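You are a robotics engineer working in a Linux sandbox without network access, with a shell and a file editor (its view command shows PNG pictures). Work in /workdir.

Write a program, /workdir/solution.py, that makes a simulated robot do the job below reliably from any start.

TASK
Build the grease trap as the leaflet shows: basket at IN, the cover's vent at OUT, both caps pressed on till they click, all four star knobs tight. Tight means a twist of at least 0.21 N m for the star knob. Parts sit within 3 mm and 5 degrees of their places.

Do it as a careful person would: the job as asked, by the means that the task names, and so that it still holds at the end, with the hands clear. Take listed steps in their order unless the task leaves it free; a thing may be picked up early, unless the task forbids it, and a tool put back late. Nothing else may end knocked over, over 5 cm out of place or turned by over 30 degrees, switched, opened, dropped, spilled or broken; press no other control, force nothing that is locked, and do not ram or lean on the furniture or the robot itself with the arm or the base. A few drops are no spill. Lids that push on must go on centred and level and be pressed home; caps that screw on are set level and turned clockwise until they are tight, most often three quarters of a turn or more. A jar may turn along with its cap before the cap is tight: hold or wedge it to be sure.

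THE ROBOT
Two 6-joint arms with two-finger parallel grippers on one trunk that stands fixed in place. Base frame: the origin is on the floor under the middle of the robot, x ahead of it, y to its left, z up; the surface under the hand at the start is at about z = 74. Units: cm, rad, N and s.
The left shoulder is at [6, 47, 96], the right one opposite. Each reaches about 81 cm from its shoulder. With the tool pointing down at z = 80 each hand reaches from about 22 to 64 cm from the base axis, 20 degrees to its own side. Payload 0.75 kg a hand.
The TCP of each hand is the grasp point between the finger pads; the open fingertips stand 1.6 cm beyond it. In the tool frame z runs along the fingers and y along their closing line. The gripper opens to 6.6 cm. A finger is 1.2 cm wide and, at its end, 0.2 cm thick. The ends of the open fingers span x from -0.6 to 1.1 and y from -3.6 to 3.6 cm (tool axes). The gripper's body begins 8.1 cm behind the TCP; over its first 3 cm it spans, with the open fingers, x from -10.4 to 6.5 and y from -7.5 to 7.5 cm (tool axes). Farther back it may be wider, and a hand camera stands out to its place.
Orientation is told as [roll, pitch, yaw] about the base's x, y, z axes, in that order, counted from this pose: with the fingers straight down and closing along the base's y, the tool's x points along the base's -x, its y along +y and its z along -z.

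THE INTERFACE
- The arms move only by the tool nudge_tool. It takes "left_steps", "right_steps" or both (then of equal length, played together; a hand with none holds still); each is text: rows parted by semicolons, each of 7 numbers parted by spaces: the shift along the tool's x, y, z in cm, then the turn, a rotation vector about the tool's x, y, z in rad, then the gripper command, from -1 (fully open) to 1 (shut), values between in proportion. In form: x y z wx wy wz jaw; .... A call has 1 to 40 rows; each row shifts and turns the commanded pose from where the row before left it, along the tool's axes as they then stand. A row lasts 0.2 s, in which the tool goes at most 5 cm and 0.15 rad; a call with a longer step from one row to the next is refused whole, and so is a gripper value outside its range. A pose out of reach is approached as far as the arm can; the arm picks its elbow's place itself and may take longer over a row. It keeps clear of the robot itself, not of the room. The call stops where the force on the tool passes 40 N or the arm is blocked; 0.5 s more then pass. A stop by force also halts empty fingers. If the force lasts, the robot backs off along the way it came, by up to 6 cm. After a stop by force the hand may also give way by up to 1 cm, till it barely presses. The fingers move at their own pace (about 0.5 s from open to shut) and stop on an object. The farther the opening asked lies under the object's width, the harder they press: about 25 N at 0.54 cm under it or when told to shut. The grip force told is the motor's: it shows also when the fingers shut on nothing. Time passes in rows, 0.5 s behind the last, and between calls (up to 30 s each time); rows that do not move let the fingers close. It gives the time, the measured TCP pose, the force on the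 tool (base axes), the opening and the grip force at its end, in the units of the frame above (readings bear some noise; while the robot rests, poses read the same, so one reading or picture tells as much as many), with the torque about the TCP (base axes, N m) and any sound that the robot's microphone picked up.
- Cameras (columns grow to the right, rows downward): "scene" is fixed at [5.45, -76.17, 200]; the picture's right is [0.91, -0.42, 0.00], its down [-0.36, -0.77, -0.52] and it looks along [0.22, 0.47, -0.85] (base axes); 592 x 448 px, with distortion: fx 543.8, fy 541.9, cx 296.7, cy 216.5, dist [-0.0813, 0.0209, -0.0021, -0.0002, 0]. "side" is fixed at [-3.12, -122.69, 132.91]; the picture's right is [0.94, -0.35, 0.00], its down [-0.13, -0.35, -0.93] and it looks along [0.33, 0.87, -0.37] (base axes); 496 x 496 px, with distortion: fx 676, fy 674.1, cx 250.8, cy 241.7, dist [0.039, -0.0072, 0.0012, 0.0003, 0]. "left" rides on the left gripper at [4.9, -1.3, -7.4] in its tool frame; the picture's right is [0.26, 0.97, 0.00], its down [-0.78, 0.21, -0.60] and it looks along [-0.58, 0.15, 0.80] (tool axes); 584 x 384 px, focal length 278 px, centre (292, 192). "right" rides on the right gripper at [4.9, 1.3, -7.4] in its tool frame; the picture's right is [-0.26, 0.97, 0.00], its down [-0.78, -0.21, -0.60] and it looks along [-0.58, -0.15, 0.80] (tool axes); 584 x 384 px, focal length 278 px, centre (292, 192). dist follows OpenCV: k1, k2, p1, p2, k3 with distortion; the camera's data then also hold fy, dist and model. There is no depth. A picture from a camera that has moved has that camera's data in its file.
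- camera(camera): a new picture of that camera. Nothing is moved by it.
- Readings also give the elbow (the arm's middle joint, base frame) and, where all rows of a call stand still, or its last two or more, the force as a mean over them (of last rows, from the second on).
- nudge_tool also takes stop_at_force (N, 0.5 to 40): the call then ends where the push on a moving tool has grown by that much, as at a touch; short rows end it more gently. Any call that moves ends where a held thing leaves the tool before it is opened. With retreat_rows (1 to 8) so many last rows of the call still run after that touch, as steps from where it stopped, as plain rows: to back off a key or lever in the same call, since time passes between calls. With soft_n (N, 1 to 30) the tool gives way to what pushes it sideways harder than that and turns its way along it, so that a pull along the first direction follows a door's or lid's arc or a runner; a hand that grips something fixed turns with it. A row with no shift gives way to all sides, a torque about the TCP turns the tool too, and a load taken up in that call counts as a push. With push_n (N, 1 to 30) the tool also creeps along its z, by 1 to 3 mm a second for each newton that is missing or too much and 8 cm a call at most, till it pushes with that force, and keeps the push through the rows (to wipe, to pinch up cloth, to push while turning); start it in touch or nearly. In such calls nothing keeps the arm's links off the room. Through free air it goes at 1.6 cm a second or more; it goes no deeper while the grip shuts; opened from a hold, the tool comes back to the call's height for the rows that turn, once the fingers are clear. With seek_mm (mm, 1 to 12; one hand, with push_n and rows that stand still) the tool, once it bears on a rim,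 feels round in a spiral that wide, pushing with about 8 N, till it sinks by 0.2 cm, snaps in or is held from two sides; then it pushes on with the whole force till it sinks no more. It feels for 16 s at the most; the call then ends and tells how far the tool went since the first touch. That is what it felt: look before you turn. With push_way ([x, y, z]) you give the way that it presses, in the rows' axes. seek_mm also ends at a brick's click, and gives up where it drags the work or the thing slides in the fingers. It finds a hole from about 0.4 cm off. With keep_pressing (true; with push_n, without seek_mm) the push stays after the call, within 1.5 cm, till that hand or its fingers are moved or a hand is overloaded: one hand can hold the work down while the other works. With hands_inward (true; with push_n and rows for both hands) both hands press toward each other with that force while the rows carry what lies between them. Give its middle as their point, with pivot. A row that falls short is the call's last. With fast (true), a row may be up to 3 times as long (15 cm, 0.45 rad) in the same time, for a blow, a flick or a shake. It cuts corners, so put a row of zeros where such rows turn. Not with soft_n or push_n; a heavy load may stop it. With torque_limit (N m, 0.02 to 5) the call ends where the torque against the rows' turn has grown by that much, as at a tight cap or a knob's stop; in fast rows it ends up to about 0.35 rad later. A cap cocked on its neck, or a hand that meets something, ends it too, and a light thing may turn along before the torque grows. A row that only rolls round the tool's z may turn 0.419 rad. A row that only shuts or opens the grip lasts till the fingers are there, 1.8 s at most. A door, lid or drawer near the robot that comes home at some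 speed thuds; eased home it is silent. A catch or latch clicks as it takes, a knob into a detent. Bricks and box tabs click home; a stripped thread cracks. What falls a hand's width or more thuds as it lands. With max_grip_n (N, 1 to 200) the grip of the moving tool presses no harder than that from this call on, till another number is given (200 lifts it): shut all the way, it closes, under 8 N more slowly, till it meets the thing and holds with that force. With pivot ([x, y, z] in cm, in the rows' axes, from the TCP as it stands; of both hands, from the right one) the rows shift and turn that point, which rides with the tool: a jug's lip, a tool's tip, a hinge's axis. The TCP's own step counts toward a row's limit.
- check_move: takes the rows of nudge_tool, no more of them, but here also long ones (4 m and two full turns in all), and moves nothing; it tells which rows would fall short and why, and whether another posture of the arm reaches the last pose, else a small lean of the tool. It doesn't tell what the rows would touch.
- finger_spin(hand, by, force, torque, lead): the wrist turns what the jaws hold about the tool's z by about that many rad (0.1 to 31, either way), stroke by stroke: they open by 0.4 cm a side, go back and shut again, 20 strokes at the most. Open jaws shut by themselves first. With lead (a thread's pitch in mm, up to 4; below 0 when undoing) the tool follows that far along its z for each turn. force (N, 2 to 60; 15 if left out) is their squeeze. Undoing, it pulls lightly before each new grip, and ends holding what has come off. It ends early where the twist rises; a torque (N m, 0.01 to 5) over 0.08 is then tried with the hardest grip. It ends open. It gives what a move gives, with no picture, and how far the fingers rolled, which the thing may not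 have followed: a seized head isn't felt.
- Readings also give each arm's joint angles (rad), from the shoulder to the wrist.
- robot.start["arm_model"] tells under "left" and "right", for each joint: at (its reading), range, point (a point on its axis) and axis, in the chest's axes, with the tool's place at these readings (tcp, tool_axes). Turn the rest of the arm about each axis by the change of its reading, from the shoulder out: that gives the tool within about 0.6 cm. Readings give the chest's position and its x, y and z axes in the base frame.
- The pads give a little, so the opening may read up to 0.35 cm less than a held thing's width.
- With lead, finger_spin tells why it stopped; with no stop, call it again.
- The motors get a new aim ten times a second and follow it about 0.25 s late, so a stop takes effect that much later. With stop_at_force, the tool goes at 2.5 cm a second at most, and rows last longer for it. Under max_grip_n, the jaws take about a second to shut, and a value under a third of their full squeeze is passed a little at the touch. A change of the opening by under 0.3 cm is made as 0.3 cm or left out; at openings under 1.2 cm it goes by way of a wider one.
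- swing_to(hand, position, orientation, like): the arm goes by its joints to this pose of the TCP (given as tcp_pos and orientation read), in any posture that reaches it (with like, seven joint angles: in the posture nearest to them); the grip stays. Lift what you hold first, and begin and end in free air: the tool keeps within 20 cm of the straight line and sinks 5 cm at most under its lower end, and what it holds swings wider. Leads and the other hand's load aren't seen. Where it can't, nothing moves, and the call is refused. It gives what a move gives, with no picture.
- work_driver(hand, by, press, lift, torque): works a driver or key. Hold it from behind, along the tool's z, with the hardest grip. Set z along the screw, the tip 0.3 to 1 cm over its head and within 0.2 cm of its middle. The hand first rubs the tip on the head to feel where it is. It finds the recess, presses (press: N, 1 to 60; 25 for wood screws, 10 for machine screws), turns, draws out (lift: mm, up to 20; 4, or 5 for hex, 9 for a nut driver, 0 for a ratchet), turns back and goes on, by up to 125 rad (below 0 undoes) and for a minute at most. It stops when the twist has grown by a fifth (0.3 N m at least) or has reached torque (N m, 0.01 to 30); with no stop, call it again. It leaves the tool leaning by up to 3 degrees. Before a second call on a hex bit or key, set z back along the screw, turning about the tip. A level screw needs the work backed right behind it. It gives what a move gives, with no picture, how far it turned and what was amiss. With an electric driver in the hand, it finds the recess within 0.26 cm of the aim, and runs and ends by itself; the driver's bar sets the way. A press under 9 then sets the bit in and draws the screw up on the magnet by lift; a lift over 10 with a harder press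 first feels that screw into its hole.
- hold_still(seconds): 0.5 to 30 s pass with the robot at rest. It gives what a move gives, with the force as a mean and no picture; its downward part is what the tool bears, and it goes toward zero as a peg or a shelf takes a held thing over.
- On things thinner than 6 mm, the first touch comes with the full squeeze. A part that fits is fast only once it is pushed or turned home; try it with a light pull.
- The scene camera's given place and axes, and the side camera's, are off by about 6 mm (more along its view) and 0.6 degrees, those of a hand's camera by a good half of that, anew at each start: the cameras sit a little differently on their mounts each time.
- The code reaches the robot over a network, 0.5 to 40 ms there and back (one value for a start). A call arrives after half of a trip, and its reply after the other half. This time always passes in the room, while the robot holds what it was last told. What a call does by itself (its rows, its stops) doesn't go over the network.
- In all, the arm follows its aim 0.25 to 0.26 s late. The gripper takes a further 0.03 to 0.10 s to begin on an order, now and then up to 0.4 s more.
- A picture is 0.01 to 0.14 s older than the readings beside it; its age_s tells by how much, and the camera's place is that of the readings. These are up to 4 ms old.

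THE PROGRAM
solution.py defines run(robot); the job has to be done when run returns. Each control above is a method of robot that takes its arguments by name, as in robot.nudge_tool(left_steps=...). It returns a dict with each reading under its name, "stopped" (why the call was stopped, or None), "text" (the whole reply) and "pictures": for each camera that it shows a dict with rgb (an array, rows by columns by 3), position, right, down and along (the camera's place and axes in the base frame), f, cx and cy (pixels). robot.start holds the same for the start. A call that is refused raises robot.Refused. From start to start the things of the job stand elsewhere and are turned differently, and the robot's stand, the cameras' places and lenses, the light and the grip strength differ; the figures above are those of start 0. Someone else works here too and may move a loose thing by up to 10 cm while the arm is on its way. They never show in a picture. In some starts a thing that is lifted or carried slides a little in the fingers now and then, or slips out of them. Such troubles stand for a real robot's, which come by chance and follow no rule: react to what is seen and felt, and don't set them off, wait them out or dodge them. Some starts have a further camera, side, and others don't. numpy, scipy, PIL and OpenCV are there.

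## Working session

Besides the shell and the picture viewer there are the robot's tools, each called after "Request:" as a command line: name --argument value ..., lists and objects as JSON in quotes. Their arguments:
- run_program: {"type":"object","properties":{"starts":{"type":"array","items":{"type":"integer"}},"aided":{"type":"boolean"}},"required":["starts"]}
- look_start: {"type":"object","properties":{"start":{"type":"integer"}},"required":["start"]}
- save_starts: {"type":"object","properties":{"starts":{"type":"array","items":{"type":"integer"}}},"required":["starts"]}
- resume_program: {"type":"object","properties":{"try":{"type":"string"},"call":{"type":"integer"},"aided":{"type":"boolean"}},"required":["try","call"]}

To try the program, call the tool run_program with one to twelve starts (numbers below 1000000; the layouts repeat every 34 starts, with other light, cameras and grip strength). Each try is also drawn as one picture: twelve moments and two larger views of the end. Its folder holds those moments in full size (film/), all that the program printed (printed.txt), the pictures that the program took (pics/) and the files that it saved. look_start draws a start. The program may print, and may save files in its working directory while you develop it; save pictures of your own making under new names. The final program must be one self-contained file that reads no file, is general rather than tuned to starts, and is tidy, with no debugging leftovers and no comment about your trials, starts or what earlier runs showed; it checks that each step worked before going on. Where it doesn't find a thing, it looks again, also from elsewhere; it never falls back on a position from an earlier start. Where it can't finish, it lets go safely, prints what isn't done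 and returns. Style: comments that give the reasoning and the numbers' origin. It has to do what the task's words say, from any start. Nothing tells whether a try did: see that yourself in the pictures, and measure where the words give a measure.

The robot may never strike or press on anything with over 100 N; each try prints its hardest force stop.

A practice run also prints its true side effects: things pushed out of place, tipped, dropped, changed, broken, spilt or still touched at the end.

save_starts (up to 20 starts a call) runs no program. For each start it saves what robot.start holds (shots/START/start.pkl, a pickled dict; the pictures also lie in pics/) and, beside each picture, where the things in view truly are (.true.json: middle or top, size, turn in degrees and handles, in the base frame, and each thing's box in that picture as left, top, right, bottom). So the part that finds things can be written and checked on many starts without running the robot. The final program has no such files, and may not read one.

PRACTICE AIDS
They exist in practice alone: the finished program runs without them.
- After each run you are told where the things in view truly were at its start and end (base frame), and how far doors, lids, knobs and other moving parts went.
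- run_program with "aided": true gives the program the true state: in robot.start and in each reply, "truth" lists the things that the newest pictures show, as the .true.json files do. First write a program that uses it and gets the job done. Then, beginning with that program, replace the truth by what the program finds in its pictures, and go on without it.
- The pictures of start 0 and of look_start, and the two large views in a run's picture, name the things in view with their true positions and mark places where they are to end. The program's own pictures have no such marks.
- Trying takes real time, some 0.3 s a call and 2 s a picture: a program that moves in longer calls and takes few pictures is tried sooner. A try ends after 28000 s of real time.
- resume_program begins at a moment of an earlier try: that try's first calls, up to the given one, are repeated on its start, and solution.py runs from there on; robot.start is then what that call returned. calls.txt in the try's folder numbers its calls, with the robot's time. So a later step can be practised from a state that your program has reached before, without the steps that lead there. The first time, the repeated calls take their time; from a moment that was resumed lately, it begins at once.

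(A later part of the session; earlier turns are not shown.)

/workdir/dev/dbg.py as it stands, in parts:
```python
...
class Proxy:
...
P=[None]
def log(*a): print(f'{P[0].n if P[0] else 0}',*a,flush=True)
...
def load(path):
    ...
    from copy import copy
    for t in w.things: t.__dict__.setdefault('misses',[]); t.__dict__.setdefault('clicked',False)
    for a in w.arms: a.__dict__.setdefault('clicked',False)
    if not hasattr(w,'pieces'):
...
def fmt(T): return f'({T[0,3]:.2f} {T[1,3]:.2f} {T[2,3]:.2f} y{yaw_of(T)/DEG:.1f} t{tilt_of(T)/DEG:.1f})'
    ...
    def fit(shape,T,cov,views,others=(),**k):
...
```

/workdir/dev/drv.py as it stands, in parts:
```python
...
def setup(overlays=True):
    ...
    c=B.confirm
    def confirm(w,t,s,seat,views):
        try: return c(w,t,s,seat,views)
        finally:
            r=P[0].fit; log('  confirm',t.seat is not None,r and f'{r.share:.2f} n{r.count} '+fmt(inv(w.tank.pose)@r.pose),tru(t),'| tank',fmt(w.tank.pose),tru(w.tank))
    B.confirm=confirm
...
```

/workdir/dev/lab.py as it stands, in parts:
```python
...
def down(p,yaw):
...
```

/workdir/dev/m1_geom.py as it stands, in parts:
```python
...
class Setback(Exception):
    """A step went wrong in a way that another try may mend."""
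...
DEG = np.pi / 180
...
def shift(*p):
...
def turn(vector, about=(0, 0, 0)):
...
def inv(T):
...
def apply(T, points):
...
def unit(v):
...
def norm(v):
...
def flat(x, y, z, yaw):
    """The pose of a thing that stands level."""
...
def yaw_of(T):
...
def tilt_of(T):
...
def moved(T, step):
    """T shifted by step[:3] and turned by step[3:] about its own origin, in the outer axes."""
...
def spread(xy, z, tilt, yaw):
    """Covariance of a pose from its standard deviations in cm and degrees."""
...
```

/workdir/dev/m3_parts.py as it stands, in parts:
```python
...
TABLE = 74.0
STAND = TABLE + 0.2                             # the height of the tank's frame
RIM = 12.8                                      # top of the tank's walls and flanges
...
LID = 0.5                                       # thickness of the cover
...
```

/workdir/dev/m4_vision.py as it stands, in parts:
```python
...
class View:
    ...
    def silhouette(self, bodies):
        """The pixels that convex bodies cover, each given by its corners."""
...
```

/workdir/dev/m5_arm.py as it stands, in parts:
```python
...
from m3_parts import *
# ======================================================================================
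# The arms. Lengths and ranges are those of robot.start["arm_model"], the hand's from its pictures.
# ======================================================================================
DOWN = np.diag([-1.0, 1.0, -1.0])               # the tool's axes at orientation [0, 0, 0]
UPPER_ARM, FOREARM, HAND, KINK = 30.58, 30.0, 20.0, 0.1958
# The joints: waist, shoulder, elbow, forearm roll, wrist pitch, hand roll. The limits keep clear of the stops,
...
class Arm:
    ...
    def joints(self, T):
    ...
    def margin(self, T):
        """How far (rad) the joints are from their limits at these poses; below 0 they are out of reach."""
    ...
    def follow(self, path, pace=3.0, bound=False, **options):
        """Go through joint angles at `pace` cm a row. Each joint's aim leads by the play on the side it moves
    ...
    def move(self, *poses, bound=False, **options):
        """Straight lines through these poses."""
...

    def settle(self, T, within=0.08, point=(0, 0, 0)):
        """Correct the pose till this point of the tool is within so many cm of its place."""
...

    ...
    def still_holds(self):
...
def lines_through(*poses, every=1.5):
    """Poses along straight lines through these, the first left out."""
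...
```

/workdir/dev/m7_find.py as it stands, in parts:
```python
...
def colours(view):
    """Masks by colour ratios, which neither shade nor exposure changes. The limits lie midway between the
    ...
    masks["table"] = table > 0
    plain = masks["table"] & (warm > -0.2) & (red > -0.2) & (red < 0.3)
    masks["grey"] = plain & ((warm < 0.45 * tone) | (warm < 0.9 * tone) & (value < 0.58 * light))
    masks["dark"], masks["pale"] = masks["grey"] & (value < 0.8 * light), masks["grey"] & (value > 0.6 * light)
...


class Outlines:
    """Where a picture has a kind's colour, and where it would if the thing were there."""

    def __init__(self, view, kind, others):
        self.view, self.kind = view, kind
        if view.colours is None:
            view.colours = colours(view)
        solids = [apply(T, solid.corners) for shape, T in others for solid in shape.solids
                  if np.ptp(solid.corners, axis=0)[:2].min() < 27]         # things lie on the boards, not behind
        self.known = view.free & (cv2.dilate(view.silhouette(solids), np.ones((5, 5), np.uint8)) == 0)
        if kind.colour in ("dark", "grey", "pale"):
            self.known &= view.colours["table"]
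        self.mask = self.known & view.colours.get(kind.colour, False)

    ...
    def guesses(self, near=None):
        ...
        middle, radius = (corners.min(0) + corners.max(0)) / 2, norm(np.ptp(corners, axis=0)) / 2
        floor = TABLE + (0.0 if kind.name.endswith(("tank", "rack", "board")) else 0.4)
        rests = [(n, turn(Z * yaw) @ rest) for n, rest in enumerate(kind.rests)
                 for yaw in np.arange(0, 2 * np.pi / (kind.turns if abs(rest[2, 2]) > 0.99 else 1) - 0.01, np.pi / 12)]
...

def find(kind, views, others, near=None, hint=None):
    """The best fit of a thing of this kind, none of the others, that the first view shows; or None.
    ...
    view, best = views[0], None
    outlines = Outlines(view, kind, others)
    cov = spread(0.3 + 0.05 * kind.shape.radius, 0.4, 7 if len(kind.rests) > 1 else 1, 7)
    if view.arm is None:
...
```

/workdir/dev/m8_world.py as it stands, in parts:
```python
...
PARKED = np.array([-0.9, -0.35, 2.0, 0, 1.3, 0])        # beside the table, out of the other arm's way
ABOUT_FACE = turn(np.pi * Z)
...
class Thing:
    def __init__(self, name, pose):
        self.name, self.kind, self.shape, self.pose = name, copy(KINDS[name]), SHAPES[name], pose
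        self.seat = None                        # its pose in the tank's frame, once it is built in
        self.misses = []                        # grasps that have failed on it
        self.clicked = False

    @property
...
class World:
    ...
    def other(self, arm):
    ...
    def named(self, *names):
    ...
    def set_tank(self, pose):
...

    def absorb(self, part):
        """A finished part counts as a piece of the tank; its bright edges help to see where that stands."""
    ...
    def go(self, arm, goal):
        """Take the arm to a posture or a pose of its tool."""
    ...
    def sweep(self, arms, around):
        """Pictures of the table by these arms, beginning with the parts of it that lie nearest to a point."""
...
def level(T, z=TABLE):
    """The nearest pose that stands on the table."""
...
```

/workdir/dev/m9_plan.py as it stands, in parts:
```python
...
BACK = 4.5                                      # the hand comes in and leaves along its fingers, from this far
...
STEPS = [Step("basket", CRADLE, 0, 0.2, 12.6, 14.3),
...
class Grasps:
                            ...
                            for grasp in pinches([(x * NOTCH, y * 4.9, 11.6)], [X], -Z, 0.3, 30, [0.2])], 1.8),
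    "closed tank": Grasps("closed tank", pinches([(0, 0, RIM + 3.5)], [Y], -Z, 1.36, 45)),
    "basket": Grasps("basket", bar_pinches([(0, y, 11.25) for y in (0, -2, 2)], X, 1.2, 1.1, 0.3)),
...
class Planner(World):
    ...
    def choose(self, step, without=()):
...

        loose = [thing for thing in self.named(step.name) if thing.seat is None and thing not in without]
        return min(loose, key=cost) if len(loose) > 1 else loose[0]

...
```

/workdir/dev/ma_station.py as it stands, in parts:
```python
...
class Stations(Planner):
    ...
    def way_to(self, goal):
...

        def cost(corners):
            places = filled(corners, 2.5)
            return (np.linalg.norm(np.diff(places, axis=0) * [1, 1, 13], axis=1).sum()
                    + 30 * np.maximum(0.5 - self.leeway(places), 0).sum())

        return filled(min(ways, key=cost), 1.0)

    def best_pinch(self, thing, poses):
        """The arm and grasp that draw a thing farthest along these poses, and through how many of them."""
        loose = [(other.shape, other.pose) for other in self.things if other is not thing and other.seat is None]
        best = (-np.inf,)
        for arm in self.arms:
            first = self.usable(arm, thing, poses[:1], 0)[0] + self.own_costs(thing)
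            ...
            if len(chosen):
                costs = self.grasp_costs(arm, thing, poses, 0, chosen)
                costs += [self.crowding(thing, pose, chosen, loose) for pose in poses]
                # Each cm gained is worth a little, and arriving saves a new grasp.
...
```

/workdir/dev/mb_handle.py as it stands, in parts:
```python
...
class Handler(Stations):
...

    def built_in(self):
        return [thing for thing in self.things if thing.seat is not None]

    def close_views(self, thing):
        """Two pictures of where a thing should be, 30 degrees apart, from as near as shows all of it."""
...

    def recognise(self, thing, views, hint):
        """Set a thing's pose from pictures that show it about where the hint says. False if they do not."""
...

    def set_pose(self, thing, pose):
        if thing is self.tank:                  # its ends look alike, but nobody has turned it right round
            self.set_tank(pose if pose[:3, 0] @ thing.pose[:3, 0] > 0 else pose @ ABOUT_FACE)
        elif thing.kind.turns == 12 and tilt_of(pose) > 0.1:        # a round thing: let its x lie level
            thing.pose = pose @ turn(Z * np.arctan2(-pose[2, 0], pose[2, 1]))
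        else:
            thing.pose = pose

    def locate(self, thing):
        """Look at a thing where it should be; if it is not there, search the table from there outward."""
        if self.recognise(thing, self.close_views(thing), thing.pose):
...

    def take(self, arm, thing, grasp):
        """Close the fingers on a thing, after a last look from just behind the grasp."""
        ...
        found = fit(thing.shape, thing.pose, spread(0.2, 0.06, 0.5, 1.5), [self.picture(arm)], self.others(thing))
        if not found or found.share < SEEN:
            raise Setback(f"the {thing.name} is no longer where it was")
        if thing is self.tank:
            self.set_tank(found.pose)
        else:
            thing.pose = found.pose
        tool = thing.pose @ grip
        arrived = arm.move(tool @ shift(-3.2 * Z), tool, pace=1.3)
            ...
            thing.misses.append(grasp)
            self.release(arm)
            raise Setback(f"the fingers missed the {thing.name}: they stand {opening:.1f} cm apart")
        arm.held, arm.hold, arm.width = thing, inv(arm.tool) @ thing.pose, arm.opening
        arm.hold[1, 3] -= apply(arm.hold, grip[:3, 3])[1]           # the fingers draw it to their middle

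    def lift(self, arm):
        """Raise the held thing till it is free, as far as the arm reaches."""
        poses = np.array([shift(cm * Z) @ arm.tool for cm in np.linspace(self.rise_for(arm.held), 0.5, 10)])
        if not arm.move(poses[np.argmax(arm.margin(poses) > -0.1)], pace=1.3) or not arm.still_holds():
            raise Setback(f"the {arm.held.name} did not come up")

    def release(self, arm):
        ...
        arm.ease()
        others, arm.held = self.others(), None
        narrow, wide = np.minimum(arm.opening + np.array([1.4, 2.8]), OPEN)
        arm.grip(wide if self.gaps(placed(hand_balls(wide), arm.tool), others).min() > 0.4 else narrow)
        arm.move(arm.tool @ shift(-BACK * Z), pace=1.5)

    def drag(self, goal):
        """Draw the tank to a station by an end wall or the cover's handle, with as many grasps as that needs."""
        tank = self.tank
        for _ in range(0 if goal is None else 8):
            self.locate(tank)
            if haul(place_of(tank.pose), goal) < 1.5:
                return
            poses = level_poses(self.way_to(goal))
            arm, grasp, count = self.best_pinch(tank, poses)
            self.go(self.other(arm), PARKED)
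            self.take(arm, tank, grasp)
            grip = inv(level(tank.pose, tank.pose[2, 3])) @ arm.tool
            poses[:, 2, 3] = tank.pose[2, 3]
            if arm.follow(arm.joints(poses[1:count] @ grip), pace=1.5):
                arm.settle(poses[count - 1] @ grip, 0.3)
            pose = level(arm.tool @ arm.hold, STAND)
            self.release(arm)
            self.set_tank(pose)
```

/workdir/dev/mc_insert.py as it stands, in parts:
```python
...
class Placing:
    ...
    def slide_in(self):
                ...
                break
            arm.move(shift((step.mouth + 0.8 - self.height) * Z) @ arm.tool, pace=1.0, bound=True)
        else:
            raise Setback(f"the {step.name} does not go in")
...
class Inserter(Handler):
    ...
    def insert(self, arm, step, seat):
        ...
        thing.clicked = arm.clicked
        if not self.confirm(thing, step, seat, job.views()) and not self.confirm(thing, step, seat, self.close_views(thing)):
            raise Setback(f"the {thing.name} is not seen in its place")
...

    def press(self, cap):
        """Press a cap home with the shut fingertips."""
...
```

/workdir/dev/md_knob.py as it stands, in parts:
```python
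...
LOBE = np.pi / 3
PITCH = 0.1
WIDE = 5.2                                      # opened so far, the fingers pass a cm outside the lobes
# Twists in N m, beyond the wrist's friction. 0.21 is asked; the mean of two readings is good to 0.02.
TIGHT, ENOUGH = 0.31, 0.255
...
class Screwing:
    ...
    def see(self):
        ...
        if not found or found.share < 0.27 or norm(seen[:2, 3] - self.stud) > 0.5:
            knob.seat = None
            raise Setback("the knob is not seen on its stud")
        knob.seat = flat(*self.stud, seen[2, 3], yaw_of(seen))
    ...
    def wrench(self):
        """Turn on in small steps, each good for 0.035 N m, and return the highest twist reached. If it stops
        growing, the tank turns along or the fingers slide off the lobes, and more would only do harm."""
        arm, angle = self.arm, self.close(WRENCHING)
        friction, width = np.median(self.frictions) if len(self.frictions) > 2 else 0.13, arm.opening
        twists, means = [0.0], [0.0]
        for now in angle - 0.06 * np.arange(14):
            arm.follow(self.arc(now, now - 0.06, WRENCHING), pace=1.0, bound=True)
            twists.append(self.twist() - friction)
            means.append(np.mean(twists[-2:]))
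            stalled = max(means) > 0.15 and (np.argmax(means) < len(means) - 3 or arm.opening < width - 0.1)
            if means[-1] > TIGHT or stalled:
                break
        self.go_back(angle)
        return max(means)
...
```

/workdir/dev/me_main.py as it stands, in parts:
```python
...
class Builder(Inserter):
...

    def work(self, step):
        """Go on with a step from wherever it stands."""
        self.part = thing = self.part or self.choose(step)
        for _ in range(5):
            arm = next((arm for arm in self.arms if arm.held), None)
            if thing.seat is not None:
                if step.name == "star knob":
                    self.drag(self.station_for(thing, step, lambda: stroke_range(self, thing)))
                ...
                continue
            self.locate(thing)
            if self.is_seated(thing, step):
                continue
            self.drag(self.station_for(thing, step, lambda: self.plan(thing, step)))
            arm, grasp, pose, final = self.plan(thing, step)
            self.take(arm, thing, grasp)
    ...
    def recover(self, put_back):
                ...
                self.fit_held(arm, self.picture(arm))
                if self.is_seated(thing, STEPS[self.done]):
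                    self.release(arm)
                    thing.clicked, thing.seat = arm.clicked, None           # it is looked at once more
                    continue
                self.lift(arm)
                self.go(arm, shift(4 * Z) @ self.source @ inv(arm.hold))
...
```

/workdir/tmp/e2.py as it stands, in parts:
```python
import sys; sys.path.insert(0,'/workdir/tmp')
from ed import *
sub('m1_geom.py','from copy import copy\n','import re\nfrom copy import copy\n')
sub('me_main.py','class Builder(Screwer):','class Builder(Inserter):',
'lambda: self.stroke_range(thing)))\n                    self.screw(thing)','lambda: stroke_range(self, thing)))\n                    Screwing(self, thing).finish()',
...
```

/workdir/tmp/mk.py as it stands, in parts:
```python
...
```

```bash
cd /workdir; export OMP_NUM_THREADS=1; rm -rf tmp/dev_bak4; cp -r dev tmp/dev_bak4; cat > tmp/e1.py <<'E'
import sys; sys.path.insert(0,'/workdir/tmp')
from ed import *
# ---- finding on boards and on the cover
sub('m7_find.py',
'''    plain = masks["table"] & (warm > -0.2) & (red > -0.2) & (red < 0.3)
''','''    plain = (warm > -0.2) & (red > -0.2) & (red < 0.3)
''',
'''    """Where a picture has a kind's colour, and where it would if the thing were there."""

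    def __init__(self, view, kind, others):
        self.view, self.kind = view, kind
        if view.colours is None:
            view.colours = colours(view)
        solids = [apply(T, solid.corners) for shape, T in others for solid in shape.solids
                  if np.ptp(solid.corners, axis=0)[:2].min() < 27]         # things lie on the boards, not behind
        self.known = view.free & (cv2.dilate(view.silhouette(solids), np.ones((5, 5), np.uint8)) == 0)
        if kind.colour in ("dark", "grey", "pale"):
            self.known &= view.colours["table"]
''','''    """Where a picture has a kind's colour, and where it would if the thing lay there, on a floor this high."""

    def __init__(self, view, kind, others, floor=LYING):
        self.view, self.kind, self.floor = view, kind, floor
        if view.colours is None:
            view.colours = colours(view)
        bodies = [apply(T, solid.corners) for shape, T in others for solid in shape.solids]
        above = [body for body in bodies if body[:, 2].max() > floor + 0.7]
        under = view.silhouette([body for body in bodies if abs(body[:, 2].max() - floor) < 0.7]) > 0
        self.known = view.free & (cv2.dilate(view.silhouette(above), np.ones((5, 5), np.uint8)) == 0)
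        if floor > LYING:
            self.known &= under
        elif kind.colour in ("dark", "grey", "pale"):
            self.known &= under | view.colours["table"]
''',
'''        floor = TABLE + (0.0 if kind.name.endswith(("tank", "rack", "board")) else 0.4)
''','''        floor = TABLE if kind.name.endswith(("tank", "rack", "board")) else self.floor
''',
'''def find(kind, views, others, near=None, hint=None):''','''def find(kind, views, others, near=None, hint=None, floor=LYING):''',
'''    outlines = Outlines(view, kind, others)
    cov =''','''    outlines = Outlines(view, kind, others, floor)
    cov =''',
'''# ======================================================================================


def rest_poses''','''# ======================================================================================
LYING = TABLE + 0.4                             # loose things lie on the table, or 0.8 cm higher on a board


def rest_poses''')
# ---- riding on the tank
sub('m8_world.py',
'''        self.seat = None                        # its pose in the tank's frame, once it is built in
        self.misses = []                        # grasps that have failed on it
        self.clicked = False
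''','''        self.seat = None                        # its pose in the tank's frame, while it lies in or on that
        self.misses = []                        # grasps that have failed on it
        self.built_in = self.clicked = False
''',
'''    def absorb(self, part):''','''    def set_pose(self, thing, pose):
        if thing is self.tank:                  # its ends look alike, but nobody has turned it right round
            return self.set_tank(pose if pose[:3, 0] @ thing.pose[:3, 0] > 0 else pose @ ABOUT_FACE)
        if thing.kind.turns == 12 and tilt_of(pose) > 0.1:          # a round thing: let its x lie level
            pose = pose @ turn(Z * np.arctan2(-pose[2, 0], pose[2, 1]))
        seat = inv(self.tank.pose) @ pose
        x, y, z = np.abs(apply(seat, thing.shape.middle))
        thing.pose, thing.seat = pose, seat if x < 13.8 and y < (9.9 if z > RIM else 8) else None

    def absorb(self, part):''')
sub('m9_plan.py',
'''        loose = [thing for thing in self.named(step.name) if thing.seat is None and thing not in without]
''','''        loose = [thing for thing in self.named(step.name) if thing not in without]
''')
sub('ma_station.py',
'''        if thing.seat is not None:
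            return 4 * turning''','''        if thing.built_in:
            return 4 * turning''',
'''        def cost(corners):
            places = filled(corners, 2.5)
            return (np.linalg.norm(np.diff(places, axis=0) * [1, 1, 13], axis=1).sum()
                    + 30 * np.maximum(0.5 - self.leeway(places), 0).sum())

        return filled(min(ways, key=cost), 1.0)
''','''        def cost(places):
            return (np.linalg.norm(np.diff(places, axis=0) * [1, 1, 13], axis=1).sum()
                    + 30 * np.maximum(0.5 - self.leeway(places), 0).sum())

        def strain(places):
            own = GRASPS[self.tank.name].costs
            best = np.min([self.grasp_costs(arm, self.tank, level_poses(places), 0) + own for arm in self.arms], (0, 2))
            return 6 * np.clip(best - 0.7, 0, 4).sum()

        costs, best = [cost(filled(corners, 2.5)) for corners in ways], (np.inf,)
        for k in np.argsort(costs):
            if costs[k] < best[0]:
                best = min(best, (costs[k] + strain(filled(ways[k], 2.5)), k))
        return filled(ways[best[1]], 1.0)
''',
'''    def best_pinch(self, thing, poses):
        """The arm and grasp that draw a thing farthest along these poses, and through how many of them."""
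        loose = [(other.shape, other.pose) for other in self.things if other is not thing and other.seat is None]
        best = (-np.inf,)
''','''    def best_pinch(self, places):
        """The arm and grasp that draw the tank farthest along these places, and through how many of them."""
        thing, poses, best = self.tank, level_poses(places), (-np.inf,)
        loose = [(other.shape, other.pose) for other in self.things if other is not thing and other.seat is None]
        # A pinch bears little torque. The table's friction acts on the tank as on a ring of 8 cm radius.
        drag = unit(np.gradient(places, axis=0) * [1, 1, 8])
        levers = (poses[:, None] @ GRASPS[thing.name].poses)[..., :2, 3] - places[:, None, :2]
        torques = np.abs(8 * drag[:, 2:] - levers[..., 0] * drag[:, 1:2] + levers[..., 1] * drag[:, :1])
''',
'''                costs = self.grasp_costs(arm, thing, poses, 0, chosen)
''','''                costs = self.grasp_costs(arm, thing, poses, 0, chosen) + 0.06 * torques[:, chosen]
''')
sub('m9_plan.py',
'''Grasps("closed tank", pinches([(0, 0, RIM + 3.5)], [Y], -Z, 1.36, 45)),''','''Grasps("closed tank", bar_pinches([(0, 0, RIM + 3.5)], Y, 1.36, 1.05, 0.0)),''')
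sub('m5_arm.py',
'''    def settle(self, T,''','''    def move_toward(self, T, **options):
        """Go straight toward a pose, as far as the arm reaches."""
        poses = lines_through(self.tool, T, every=0.3)
        reached = poses[self.margin(poses) > -0.1]
        return not len(reached) or self.move(reached[-1], **options)

    def settle(self, T,''')
cut('mb_handle.py','    def built_in(self):','    def close_views','')
cut('mb_handle.py','    def recognise(','    def take(','''    def floors(self, thing):
        """The heights at which a thing may lie."""
        on_cover = self.tank.name == "closed tank" and thing is not self.tank
        return [LYING] + [self.tank.pose[2, 3] + RIM + LID] * on_cover

    def besides(self, thing):
        """The things that stay where they are if this one is moved."""
        return self.others(thing, *(other for other in self.things if thing is self.tank and other.seat is not None))

    def recognise(self, thing, views, hint):
        """Set a thing's pose from pictures that show it about where the hint says. False if they do not."""
        near, small = apply(hint, thing.shape.middle), thing.shape.radius < 3
        found = fit(thing.shape, hint, spread(0.5, 0.4, 2, 3), views, self.others(thing))
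        others, floor = self.besides(thing), min(self.floors(thing), key=lambda floor: abs(floor - near[2]))
        if not found or found.share < 0.45 or small:        # small things fit almost anywhere, and either way up
            found = (find(thing.kind, views, others, near, hint, floor)
                     or find(thing.kind, views[::-1], others, near, None, floor) or found)
        if not found or found.share < (0.45 if small else SEEN):
            return False
        # What lies about level does so exactly, unless the pictures clearly say otherwise.
        if tilt_of(found.pose) < 12 * DEG:
            loose, upright = (fit(thing.shape, T, spread(0.3, 0.3, tilt, 5), views, others) for T, tilt in (
                (found.pose, 3), (flat(*found.pose[:3, 3], yaw_of(found.pose)), 0.2)))
            found = upright if upright and loose and upright.score > 0.85 * loose.score else found
        self.set_pose(thing, found.pose)
        return True

    def locate(self, thing):
        """Look at a thing where it should be; if it is not there, search the table from there outward."""
        if self.recognise(thing, self.close_views(thing), thing.pose):
            return
        last = thing.pose
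        for view in self.sweep(self.free_arms(), thing.middle):
            for floor in self.floors(thing):
                found = find(thing.kind, [view], self.besides(thing), floor=floor)
                if found:
                    self.set_pose(thing, found.pose)
                    if self.recognise(thing, self.close_views(thing), thing.pose):
                        return
                    self.set_pose(thing, last)
        raise Setback(f"the {thing.name} is nowhere to be seen")

''')
sub('mb_handle.py',
'''        if not found or found.share < SEEN:
            raise Setback(f"the {thing.name} is no longer where it was")
        if thing is self.tank:
            self.set_tank(found.pose)
        else:
            thing.pose = found.pose
''','''        if not found or found.share < 0.3:      # from so near a dark part shows few of its edges
            thing.misses.append(grasp)
            raise Setback(f"the {thing.name} is no longer where it was")
        if thing is self.tank:
            self.set_tank(found.pose)
        else:
            thing.pose = found.pose
''',
'''        arm.held, arm.hold, arm.width = thing, inv(arm.tool) @ thing.pose, arm.opening
''','''        arm.held, arm.hold, arm.width, thing.seat = thing, inv(arm.tool) @ thing.pose, arm.opening, None
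''',
'''        poses = np.array([shift(cm * Z) @ arm.tool for cm in np.linspace(self.rise_for(arm.held), 0.5, 10)])
        if not arm.move(poses[np.argmax(arm.margin(poses) > -0.1)], pace=1.3) or not arm.still_holds():
''','''        if not arm.move_toward(shift(self.rise_for(arm.held) * Z) @ arm.tool, pace=1.3) or not arm.still_holds():
''',
'''        others, arm.held = self.others(), None
''','''        thing, others, arm.held = arm.held, self.others(), None
        if thing:
            self.set_pose(thing, level(thing.pose, STAND) if thing is self.tank else thing.pose)
''',
'''        arm.move(arm.tool @ shift(-BACK * Z), pace=1.5)
''','''        arm.move_toward(arm.tool @ shift(-BACK * Z), pace=1.5)
''')
cut('mb_handle.py','        tank = self.tank\n        for _ in range(0 if',None,'''        tank = self.tank
        for hauls in range(0 if goal is None else 9):
            self.locate(tank)
            if haul(place_of(tank.pose), goal) < max(1.5, hauls) or hauls == 8:
                return
            places = self.way_to(goal)
            arm, grasp, count = self.best_pinch(places)
            self.go(self.other(arm), PARKED)
            self.take(arm, tank, grasp)
            poses = shift((tank.pose[2, 3] - STAND) * Z) @ level_poses(places[1:count])
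            tools = poses @ inv(level(tank.pose, tank.pose[2, 3])) @ arm.tool
            if arm.follow(arm.joints(tools), pace=1.5):
                arm.settle(tools[-1], 0.3)
            self.release(arm)
''')
sub('mc_insert.py',
'''        self.release(arm)
        thing.pose = pose
''','''        self.release(arm)
        self.set_pose(thing, pose)
''',
'''            arm.move(shift((step.mouth + 0.8 - self.height) * Z) @ arm.tool, pace=1.0, bound=True)
''','''            arm.move_toward(shift((step.mouth + 0.8 - self.height) * Z) @ arm.tool, pace=1.0, bound=True)
''')
cut('mc_insert.py','        if not self.confirm(thing, step, seat, job.views())','    def press(','''        self.confirm(thing, step, job.views())

    def nearest_seat(self, thing, step):
        """The seat in which a part stands as it was last seen, or None. A knob may stand in it at any turn."""
        seen, middle = inv(self.tank.pose) @ thing.pose, thing.shape.middle
        seat = min(step.seats, key=lambda seat: norm(seat - seen))
        off = apply(seen, middle) - apply(seat, middle)
        # A cap has yet to be pressed and a knob to be turned down. Nothing can stand lower than its seat.
        high = SUNK if step.name == "star knob" else step.mouth + 0.1 if step.name.endswith("cap") else 0.4
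        miss = max(norm(off[:2]) - (0.7 if step.name == "cover" else 0.4), off[2] - high, 5 * (tilt_of(seen) - 8 * DEG))
        return flat(*seat[:2, 3], seen[2, 3], yaw_of(seen)) if step.name == "star knob" else seat, miss

    def confirm(self, thing, step, views):
        """Note whether these pictures show a part in its place, now that it has been let go."""
        if step.name != "cover":
            self.register(views)
        # The guides leave a part next to no play, but for a knob's turn; the cover has hidden the tank for a while.
        cov = {"star knob": spread(0.12, 0.3, 2, 8), "cover": spread(0.3, 0.3, 1, 1)}.get(step.name, spread(0.12, 0.3, 0.5, 1))
        found = fit(thing.shape, self.tank.pose @ self.nearest_seat(thing, step)[0], cov, views, self.others(thing))
        if found and found.share > SEEN:
            self.set_pose(thing, found.pose)
            seat, miss = self.nearest_seat(thing, step)
            if miss < 0:
                thing.seat, thing.built_in = seat, True
                self.set_tank(found.pose @ inv(seat) if step.name == "cover" else self.tank.pose)

''')
sub('mc_insert.py','''"""The seat in which a part stands as it was last seen, or None. A knob may stand in it at any turn."""''',
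'''"""The seat nearest to a part as it was last seen, and by how many cm it misses being in it."""''')
sub('md_knob.py','            knob.seat = None\n','            knob.built_in = False\n',
'''        """Turn on in small steps, each good for 0.035 N m, and return the highest twist reached. If it stops
        growing, the tank turns along or the fingers slide off the lobes, and more would only do harm."""
        arm, angle = self.arm, self.close(WRENCHING)
        friction, width = np.median(self.frictions) if len(self.frictions) > 2 else 0.13, arm.opening
        twists, means = [0.0], [0.0]
        for now in angle - 0.06 * np.arange(14):
            arm.follow(self.arc(now, now - 0.06, WRENCHING), pace=1.0, bound=True)
            twists.append(self.twist() - friction)
            means.append(np.mean(twists[-2:]))
            stalled = max(means) > 0.15 and (np.argmax(means) < len(means) - 3 or arm.opening < width - 0.1)
            if means[-1] > TIGHT or stalled:
                break
''','''        """Turn on in small steps, each good for 0.035 N m, and return the highest twist reached. The fingers may
        first slide for up to 8 steps, till they lie flat on the knob. If the twist stops growing after that,
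        the tank turns along or they slide off again, and more would only do harm."""
        arm, angle = self.arm, self.close(WRENCHING)
        friction = np.median(self.frictions) if len(self.frictions) > 2 else 0.13
        twists, means, bearing = [0.0], [], []
        for now in angle - 0.06 * np.arange(20):
            arm.follow(self.arc(now, now - 0.06, WRENCHING), pace=1.0, bound=True)
            twists.append(self.twist() - friction)
            means.append(np.mean(twists[-2:]))
            if bearing or arm.opening < ACROSS + 0.03 or len(means) > 8:
                bearing.append(means[-1])
            stalled = max(bearing, default=0) > 0.15 and np.argmax(bearing) < len(bearing) - 3
            if means[-1] > TIGHT or stalled or arm.opening < ACROSS - 0.12:
                break
''',
'''PITCH = 0.1
''','''PITCH = 0.1
ACROSS = 2.74                                   # the knob's width over two flats
''')
sub('me_main.py',
'''        for _ in range(5):
            arm = next((arm for arm in self.arms if arm.held), None)
            if thing.seat is not None:
''','''        for lap in range(6):
            arm = next((arm for arm in self.arms if arm.held), None)
            if not arm and not thing.built_in:
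                self.check(thing, step)
            if thing.built_in:
''',
'''            self.locate(thing)
            if self.is_seated(thing, step):
                continue
            self.drag(self.station_for(thing, step, lambda: self.plan(thing, step)))
''','''            if lap == 0:                        # else the part has been set down to suit the tank as it stands
                self.drag(self.station_for(thing, step, lambda: self.plan(thing, step)))
''',
'''    def work(self, step):''','''    def check(self, thing, step):
        """See how a part stands; one that is about its seat is measured against the tank."""
        for look in (self.locate, None):
            if thing.seat is not None and self.nearest_seat(thing, step)[1] < 1.5:
                self.confirm(thing, step, self.close_views(thing))
            if look and not thing.built_in:
                look(thing)
            elif thing.built_in:
                break

    def work(self, step):''',
'''                self.release(arm)
                thing.pose = level(thing.pose, STAND) if thing is self.tank else self.fallen(thing)
''','''                self.release(arm)
                if thing is not self.tank:
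                    self.set_pose(thing, self.fallen(thing))
''',
'''                if self.is_seated(thing, STEPS[self.done]):
                    self.release(arm)
                    thing.clicked, thing.seat = arm.clicked, None           # it is looked at once more
                    continue
''','''                if self.nearest_seat(thing, STEPS[self.done])[1] < 0:
                    self.release(arm)
                    thing.clicked = arm.clicked
                    continue
''')
cut('me_main.py','    def check(','    def work(','''    def check(self, thing, step):
        """See how a part stands; one that is about its seat is measured against the tank."""
        def is_built_in():
            if thing.seat is not None and self.nearest_seat(thing, step)[1] < 1.5:
                self.confirm(thing, step, self.close_views(thing))
            return thing.built_in

        if not is_built_in():
            self.locate(thing)
            is_built_in()

''')
sub('drv.py','''    def confirm(w,t,s,seat,views):
        try: return c(w,t,s,seat,views)
        finally:
            r=P[0].fit; log('  confirm',t.seat is not None,''','''    def confirm(w,t,s,views):
        try: return c(w,t,s,views)
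        finally:
            r=P[0].fit; log('  confirm',t.built_in,''')
sub('dbg.py',"t.__dict__.setdefault('clicked',False)\n    for a","t.__dict__.setdefault('clicked',False); t.__dict__.setdefault('built_in',t.seat is not None)\n    for a")
E
python tmp/e1.py && cd dev && python -c "import me_main" && grep -n "is_seated\|built_in\|\.seat is" m*.py
```

```text
m8_world.py:15:        self.built_in = self.clicked = False
m8_world.py:47:            if thing.seat is not None:
ma_station.py:29:                            if thing is not self.tank and thing.seat is None])
ma_station.py:52:        if thing.built_in:
ma_station.py:133:        loose = [(other.shape, other.pose) for other in self.things if other is not thing and other.seat is None]
mb_handle.py:28:        return self.others(thing, *(other for other in self.things if thing is self.tank and other.seat is not None))
mc_insert.py:311:                thing.seat, thing.built_in = seat, True
md_knob.py:68:            knob.built_in = False
me_main.py:16:        def is_built_in():
me_main.py:17:            if thing.seat is not None and self.nearest_seat(thing, step)[1] < 1.5:
me_main.py:19:            return thing.built_in
me_main.py:21:        if not is_built_in():
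me_main.py:23:            is_built_in()
me_main.py:30:            if not arm and not thing.built_in:
me_main.py:32:            if thing.built_in:
```

```bash
cd /workdir; export OMP_NUM_THREADS=1; cat > tmp/t53.py <<'E'
import sys; sys.path.insert(0,'/workdir/dev')
from rp import *
for run in sys.argv[1:]:
    R=Run(run); last=0; out=[]
    for f in R.fits:
        if f.by=='recognise' and f.n!=last:
            last=f.n
            if f.name not in ('star knob','vent cap','rodding cap','outlet tee'): continue
            sh,T,cov,views,others=R.get(f); near=apply(T,sh.middle); floor=LYING if near[2]<85 else 87.5
            k=KINDS[f.name]; r=find(k,views,others,near,T,floor) or find(k,views[::-1],others,near,None,floor)
            t=true_pose(f)
            out.append(f"{f.n} {f.name.split()[0]} {f.res[1]:.2f}/"+(f"{r.share:.2f} m{r.merit:.2f} t{tilt_of(r.pose)/DEG:.0f}" if r else 'None')+(f" T{t['tilt']} d{norm(near-t['centre']):.0f}" if t else ''))
    print(run,' | '.join(out))
E
python tmp/t53.py 035_start107 035_start104 035_start110 & python tmp/t53.py 035_start106 034_start0 034_start1 034_start16; wait; cat tmp/t43.py | head -30
```

```text
035_start106 309 outlet 0.70/0.70 m0.60 t58 T58 d2 | 484 rodding 0.85/0.85 m0.84 t3 T0 d1 | 659 star 0.80/0.80 m0.76 t0 T0 d1 | 1024 star 0.78/0.78 m0.75 t1 T0 d1 | 1130 star 0.75/0.75 m0.72 t1 T0 d1 | 1309 star 0.73/0.73 m0.65 t1 T0 d1 | 1447 vent 0.39/0.63 m0.62 t24 T24 d1
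034_start0 107 star 0.76/0.77 m0.76 t1 T0 d0
034_start1 121 star 0.80/0.79 m0.75 t1 T0 d0
034_start16 85 star 0.73/0.74 m0.68 t1 T0 d0
035_start107 295 outlet 0.77/0.77 m0.63 t90 T90 d1 | 314 outlet 0.81/0.81 m0.68 t58 T58 d1 | 388 outlet 0.79/0.79 m0.67 t58 T58 d1 | 422 rodding 0.82/0.82 m0.81 t2 T0 d0 | 482 star 0.78/0.79 m0.76 t1 T0 d0 | 502 star 0.80/0.80 m0.75 t1 T0 d1 | 514 star 0.27/None T0 d19 | 524 star 0.17/0.37 m0.29 t101 T0 d19 | 534 star 0.32/None T0 d19 | 543 star 0.14/None T0 d19 | 575 star 0.12/None T0 d19 | 581 star 0.22/None T0 d20 | 606 star 0.25/0.44 m0.31 t97 T0 d54 | 614 star 0.47/0.51 m0.35 t106 T0 d55 | 622 star 0.51/0.51 m0.34 t107 T0 d55 | 630 star 0.28/0.35 m0.23 t99 T0 d55 | 638 star 0.30/None T0 d54 | 644 star 0.25/0.46 m0.32 t98 T0 d55
035_start104 299 outlet 0.78/0.78 m0.64 t60 T60 d0 | 336 rodding 0.84/0.86 m0.84 t4 T0 d1 | 393 star 0.75/0.75 m0.70 t1 T0 d1 | 542 star 0.81/0.81 m0.78 t0 T0 d1 | 654 star 0.81/0.82 m0.79 t1 T0 d1 | 811 star 0.83/0.83 m0.78 t1 T0 d1 | 937 vent 0.84/0.84 m0.82 t1 T0 d0
035_start110 295 outlet 0.73/0.73 m0.61 t61 T60 d0 | 351 rodding 0.79/0.80 m0.79 t2 T0 d1 | 502 star 0.82/0.83 m0.78 t0 T0 d1 | 625 star 0.80/0.80 m0.77 t1 T0 d1 | 736 star 0.74/0.75 m0.73 t1 T0 d1 | 783 star 0.84/0.84 m0.81 t0 T0 d1 | 797 star 0.81/0.81 m0.79 t0 T0 d1 | 811 star 0.80/0.80 m0.77 t1 T0 d1 | 825 star 0.81/0.81 m0.78 t1 T0 d1 | 839 star 0.81/0.81 m0.79 t0 T0 d1 | 853 star 0.79/0.79 m0.76 t0 T0 d1
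import sys; sys.path.insert(0,'dev')
from rp import *
R=Run('035_start108'); ims=[]
f=[f for f in R.fits if f.name=='basket'][0]; sh,T,cov,views,others=R.get(f)
K=KINDS['outlet tee']
for v in views[:4]:
    o=Outlines(v,K,others); G=list(o.guesses()); print('guesses',len(G)); best=None
    for T in G:
        r=fit(K.shape,T,spread(0.3+0.05*K.shape.radius,0.4,7,7),[v],others,keep=2)
        print('  ',fmt(T),r and (fmt(r.pose),round(r.share,2),np.round(o.match(r.pose),2)))
        if r and (best is None or r.share>best.share): best=r
    v2=copy(v); v2.rgb=v.rgb.copy(); v2.rgb[o.mask]+=[0,90,0]; v2.rgb[~o.known]*=[1,0.6,0.6]; v2.rgb=v2.rgb.clip(0,255)
    ims.append(overlay(v2,[(K.shape,best.pose)] if best else [],1,None,tag=''))
sheet(ims,2)
```

```bash
cd /workdir; export OMP_NUM_THREADS=1; sed -i 's/found.share < (0.45 if small else SEEN)/found.share < (0.55 if small else SEEN)/' dev/mb_handle.py; python tmp/t43.py | tail -12; cat > tmp/t54.py <<'E'
import sys,time; sys.path.insert(0,'/workdir/dev')
from rp import *
import dbg
f=lambda p:'(%.1f,%.1f,%.0f)'%(p[0],p[1],p[2]/DEG)
for ck,goal in (('035_start110/ck_732',(49.5,-0.5,170)),('035_start110/ck_778',(49.5,-0.5,170)),('035_start106/ck_305',(46.5,5.5,170)),('035_start109/ck_284',(43.5,-3.5,-90))):
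    p=glob.glob('/workdir/runs/'+ck+'.pkl') or sorted(glob.glob('/workdir/runs/'+ck[:-2]+'*.pkl'))
    w=dbg.load(p[0]); goal=np.array(goal)*[1,1,DEG]; print(p[0])
    for k in range(6):
        if haul(place_of(w.tank.pose),goal)<1.5: break
        t=time.time(); P=w.way_to(goal); t1=time.time(); arm,g,c=w.best_pinch(P)
        G=GRASPS[w.tank.name]
        print('  ',f(P[0]),'->',f(P[c-1]),c,len(P),arm.name,G.poses[g][:3,3],'lean %.0f'%(np.arccos(-G.poses[g][2,2])/DEG),'cost %.2f'%G.costs[g],'%.1fs %.1fs'%(t1-t,time.time()-t1))
        w.set_tank(level_poses(P[c-1:c])[0])
E
python tmp/t54.py
```

```text
   (32.88 -7.01 75.90 y114.7 t54.4) ('(33.57 -7.60 75.61 y123.3 t58.7)', np.float64(0.08), array([0.53, 0.6 ]))
   (29.69 -7.21 77.04 y169.1 t90.0) ('(30.05 -7.77 77.03 y178.1 t89.6)', np.float64(0.19), array([0.34, 0.86]))
   (34.43 -5.15 77.04 y-19.1 t90.0) ('(35.27 -3.41 76.90 y-26.4 t89.1)', np.float64(0.17), array([0.49, 0.49]))
   (33.90 -8.33 77.00 y120.0 t90.0) ('(33.96 -7.92 77.11 y78.4 t85.2)', np.float64(0.05), array([0.34, 0.75]))
   (35.55 -8.21 79.20 y30.0 t0.0) ('(35.25 -9.26 79.07 y22.6 t1.1)', np.float64(0.13), array([0.26, 0.78]))
   (34.25 -8.46 77.00 y105.0 t90.0) ('(32.93 -7.76 77.49 y-155.8 t100.9)', np.float64(0.3), array([0.31, 0.58]))
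   (33.13 -7.23 75.90 y-114.7 t54.4) ('(32.47 -8.01 76.07 y-124.0 t61.5)', np.float64(0.06), array([0.27, 0.66]))
   (35.61 -8.91 79.20 y15.0 t0.0) ('(35.33 -8.89 79.04 y12.4 t2.1)', np.float64(0.1), array([0.27, 0.77]))
   (32.42 -10.12 80.52 y-165.0 t157.3) ('(32.42 -9.94 80.64 y-160.0 t145.9)', np.float64(0.13), array([0.36, 0.79]))
   (31.35 -10.53 75.90 y84.7 t54.4) ('(31.62 -10.73 75.70 y118.4 t55.9)', np.float64(0.36), array([0.3 , 0.75]))
   (33.68 -7.35 75.90 y-99.7 t54.4) ('(32.34 -7.05 76.54 y-127.8 t63.2)', np.float64(0.29), array([0.3 , 0.65]))
   (32.73 -10.54 80.52 y-150.0 t157.3) ('(33.33 -10.59 80.07 y-147.1 t154.4)', np.float64(0.06), array([0.5 , 0.65]))
/workdir/runs/035_start110/ck_732.pkl
   (49.5,-0.6,-11) -> (52.0,-8.0,-125) 35 58 right [ 0.   0.  16.3] lean 31 cost 1.31 0.3s 0.5s
   (52.0,-8.0,-125) -> (49.5,-0.5,-190) 25 25 right [ 0.   0.  16.3] lean 25 cost 0.44 0.1s 0.1s
/workdir/runs/035_start110/ck_778.pkl
   (51.8,-8.0,-28) -> (52.0,-8.0,-151) 30 47 right [ 0.   0.  16.3] lean 37 cost 1.31 0.2s 0.3s
   (52.0,-8.0,-151) -> (49.5,-0.5,-190) 13 13 right [ 0.   0.  16.3] lean 25 cost 0.87 0.1s 0.1s
/workdir/runs/035_start106/ck_305.pkl
   (41.3,-4.3,93) -> (50.0,-4.0,149) 23 39 right [-12.85   4.95  11.79] lean 15 cost 0.00 0.1s 0.4s
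   (50.0,-4.0,149) -> (46.5,5.5,170) 13 13 left [12.85 -4.9  11.8 ] lean 0 cost 0.00 0.1s 0.1s
/workdir/runs/035_start109/ck_204.pkl
   (43.7,-6.5,89) -> (52.0,-8.0,-33) 38 61 right [-12.85  -4.87  11.8 ] lean 8 cost 0.00 0.3s 0.6s
   (52.0,-8.0,-33) -> (43.5,-3.5,-90) 25 25 right [12.85 -4.95 11.79] lean 15 cost 0.00 0.1s 0.1s
```

```bash
cd /workdir; export OMP_NUM_THREADS=1; cat > tmp/t55.py <<'E'
import sys; sys.path.insert(0,'dev')
from rp import *
R=Run('035_start108')
f=[f for f in R.fits if f.name=='basket'][0]; sh,T,cov,views,others=R.get(f)
print([t for t in f.truth if 'tee' in t['name']][:1])
for v in views[:4]:
    r=find(KINDS['outlet tee'],[v],others); print(r and (fmt(r.pose),r.share,r.merit,apply(r.pose,SHAPES['outlet tee'].middle)))
E
python tmp/t55.py; python tmp/mk.py ""
```

```text
[{'name': 'outlet tee', 'centre': [45.4, -42.2, 77.6], 'size': [7.5, 5.2, 11.2], 'yaw': -122.0, 'tilt': 58, 'foot_top_z': [70.8, 84.5]}]
('(45.18 -42.98 76.54 y-122.3 t58.7)', np.float64(0.6751012883091448), np.float64(0.5444203555872149), array([ 44.92, -42.42,  77.78]))
('(44.85 -43.17 76.62 y-122.3 t58.2)', np.float64(0.7256928264400168), np.float64(0.5832246448496251), array([ 44.59, -42.6 ,  77.85]))
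('(44.96 -42.81 76.58 y-122.9 t59.2)', np.float64(0.6251736480540121), np.float64(0.3871543779820471), array([ 44.69, -42.27,  77.82]))
('(44.72 -42.94 76.55 y-122.5 t58.3)', np.float64(0.6964046055699864), np.float64(0.57034582893525), array([ 44.46, -42.37,  77.78]))
```

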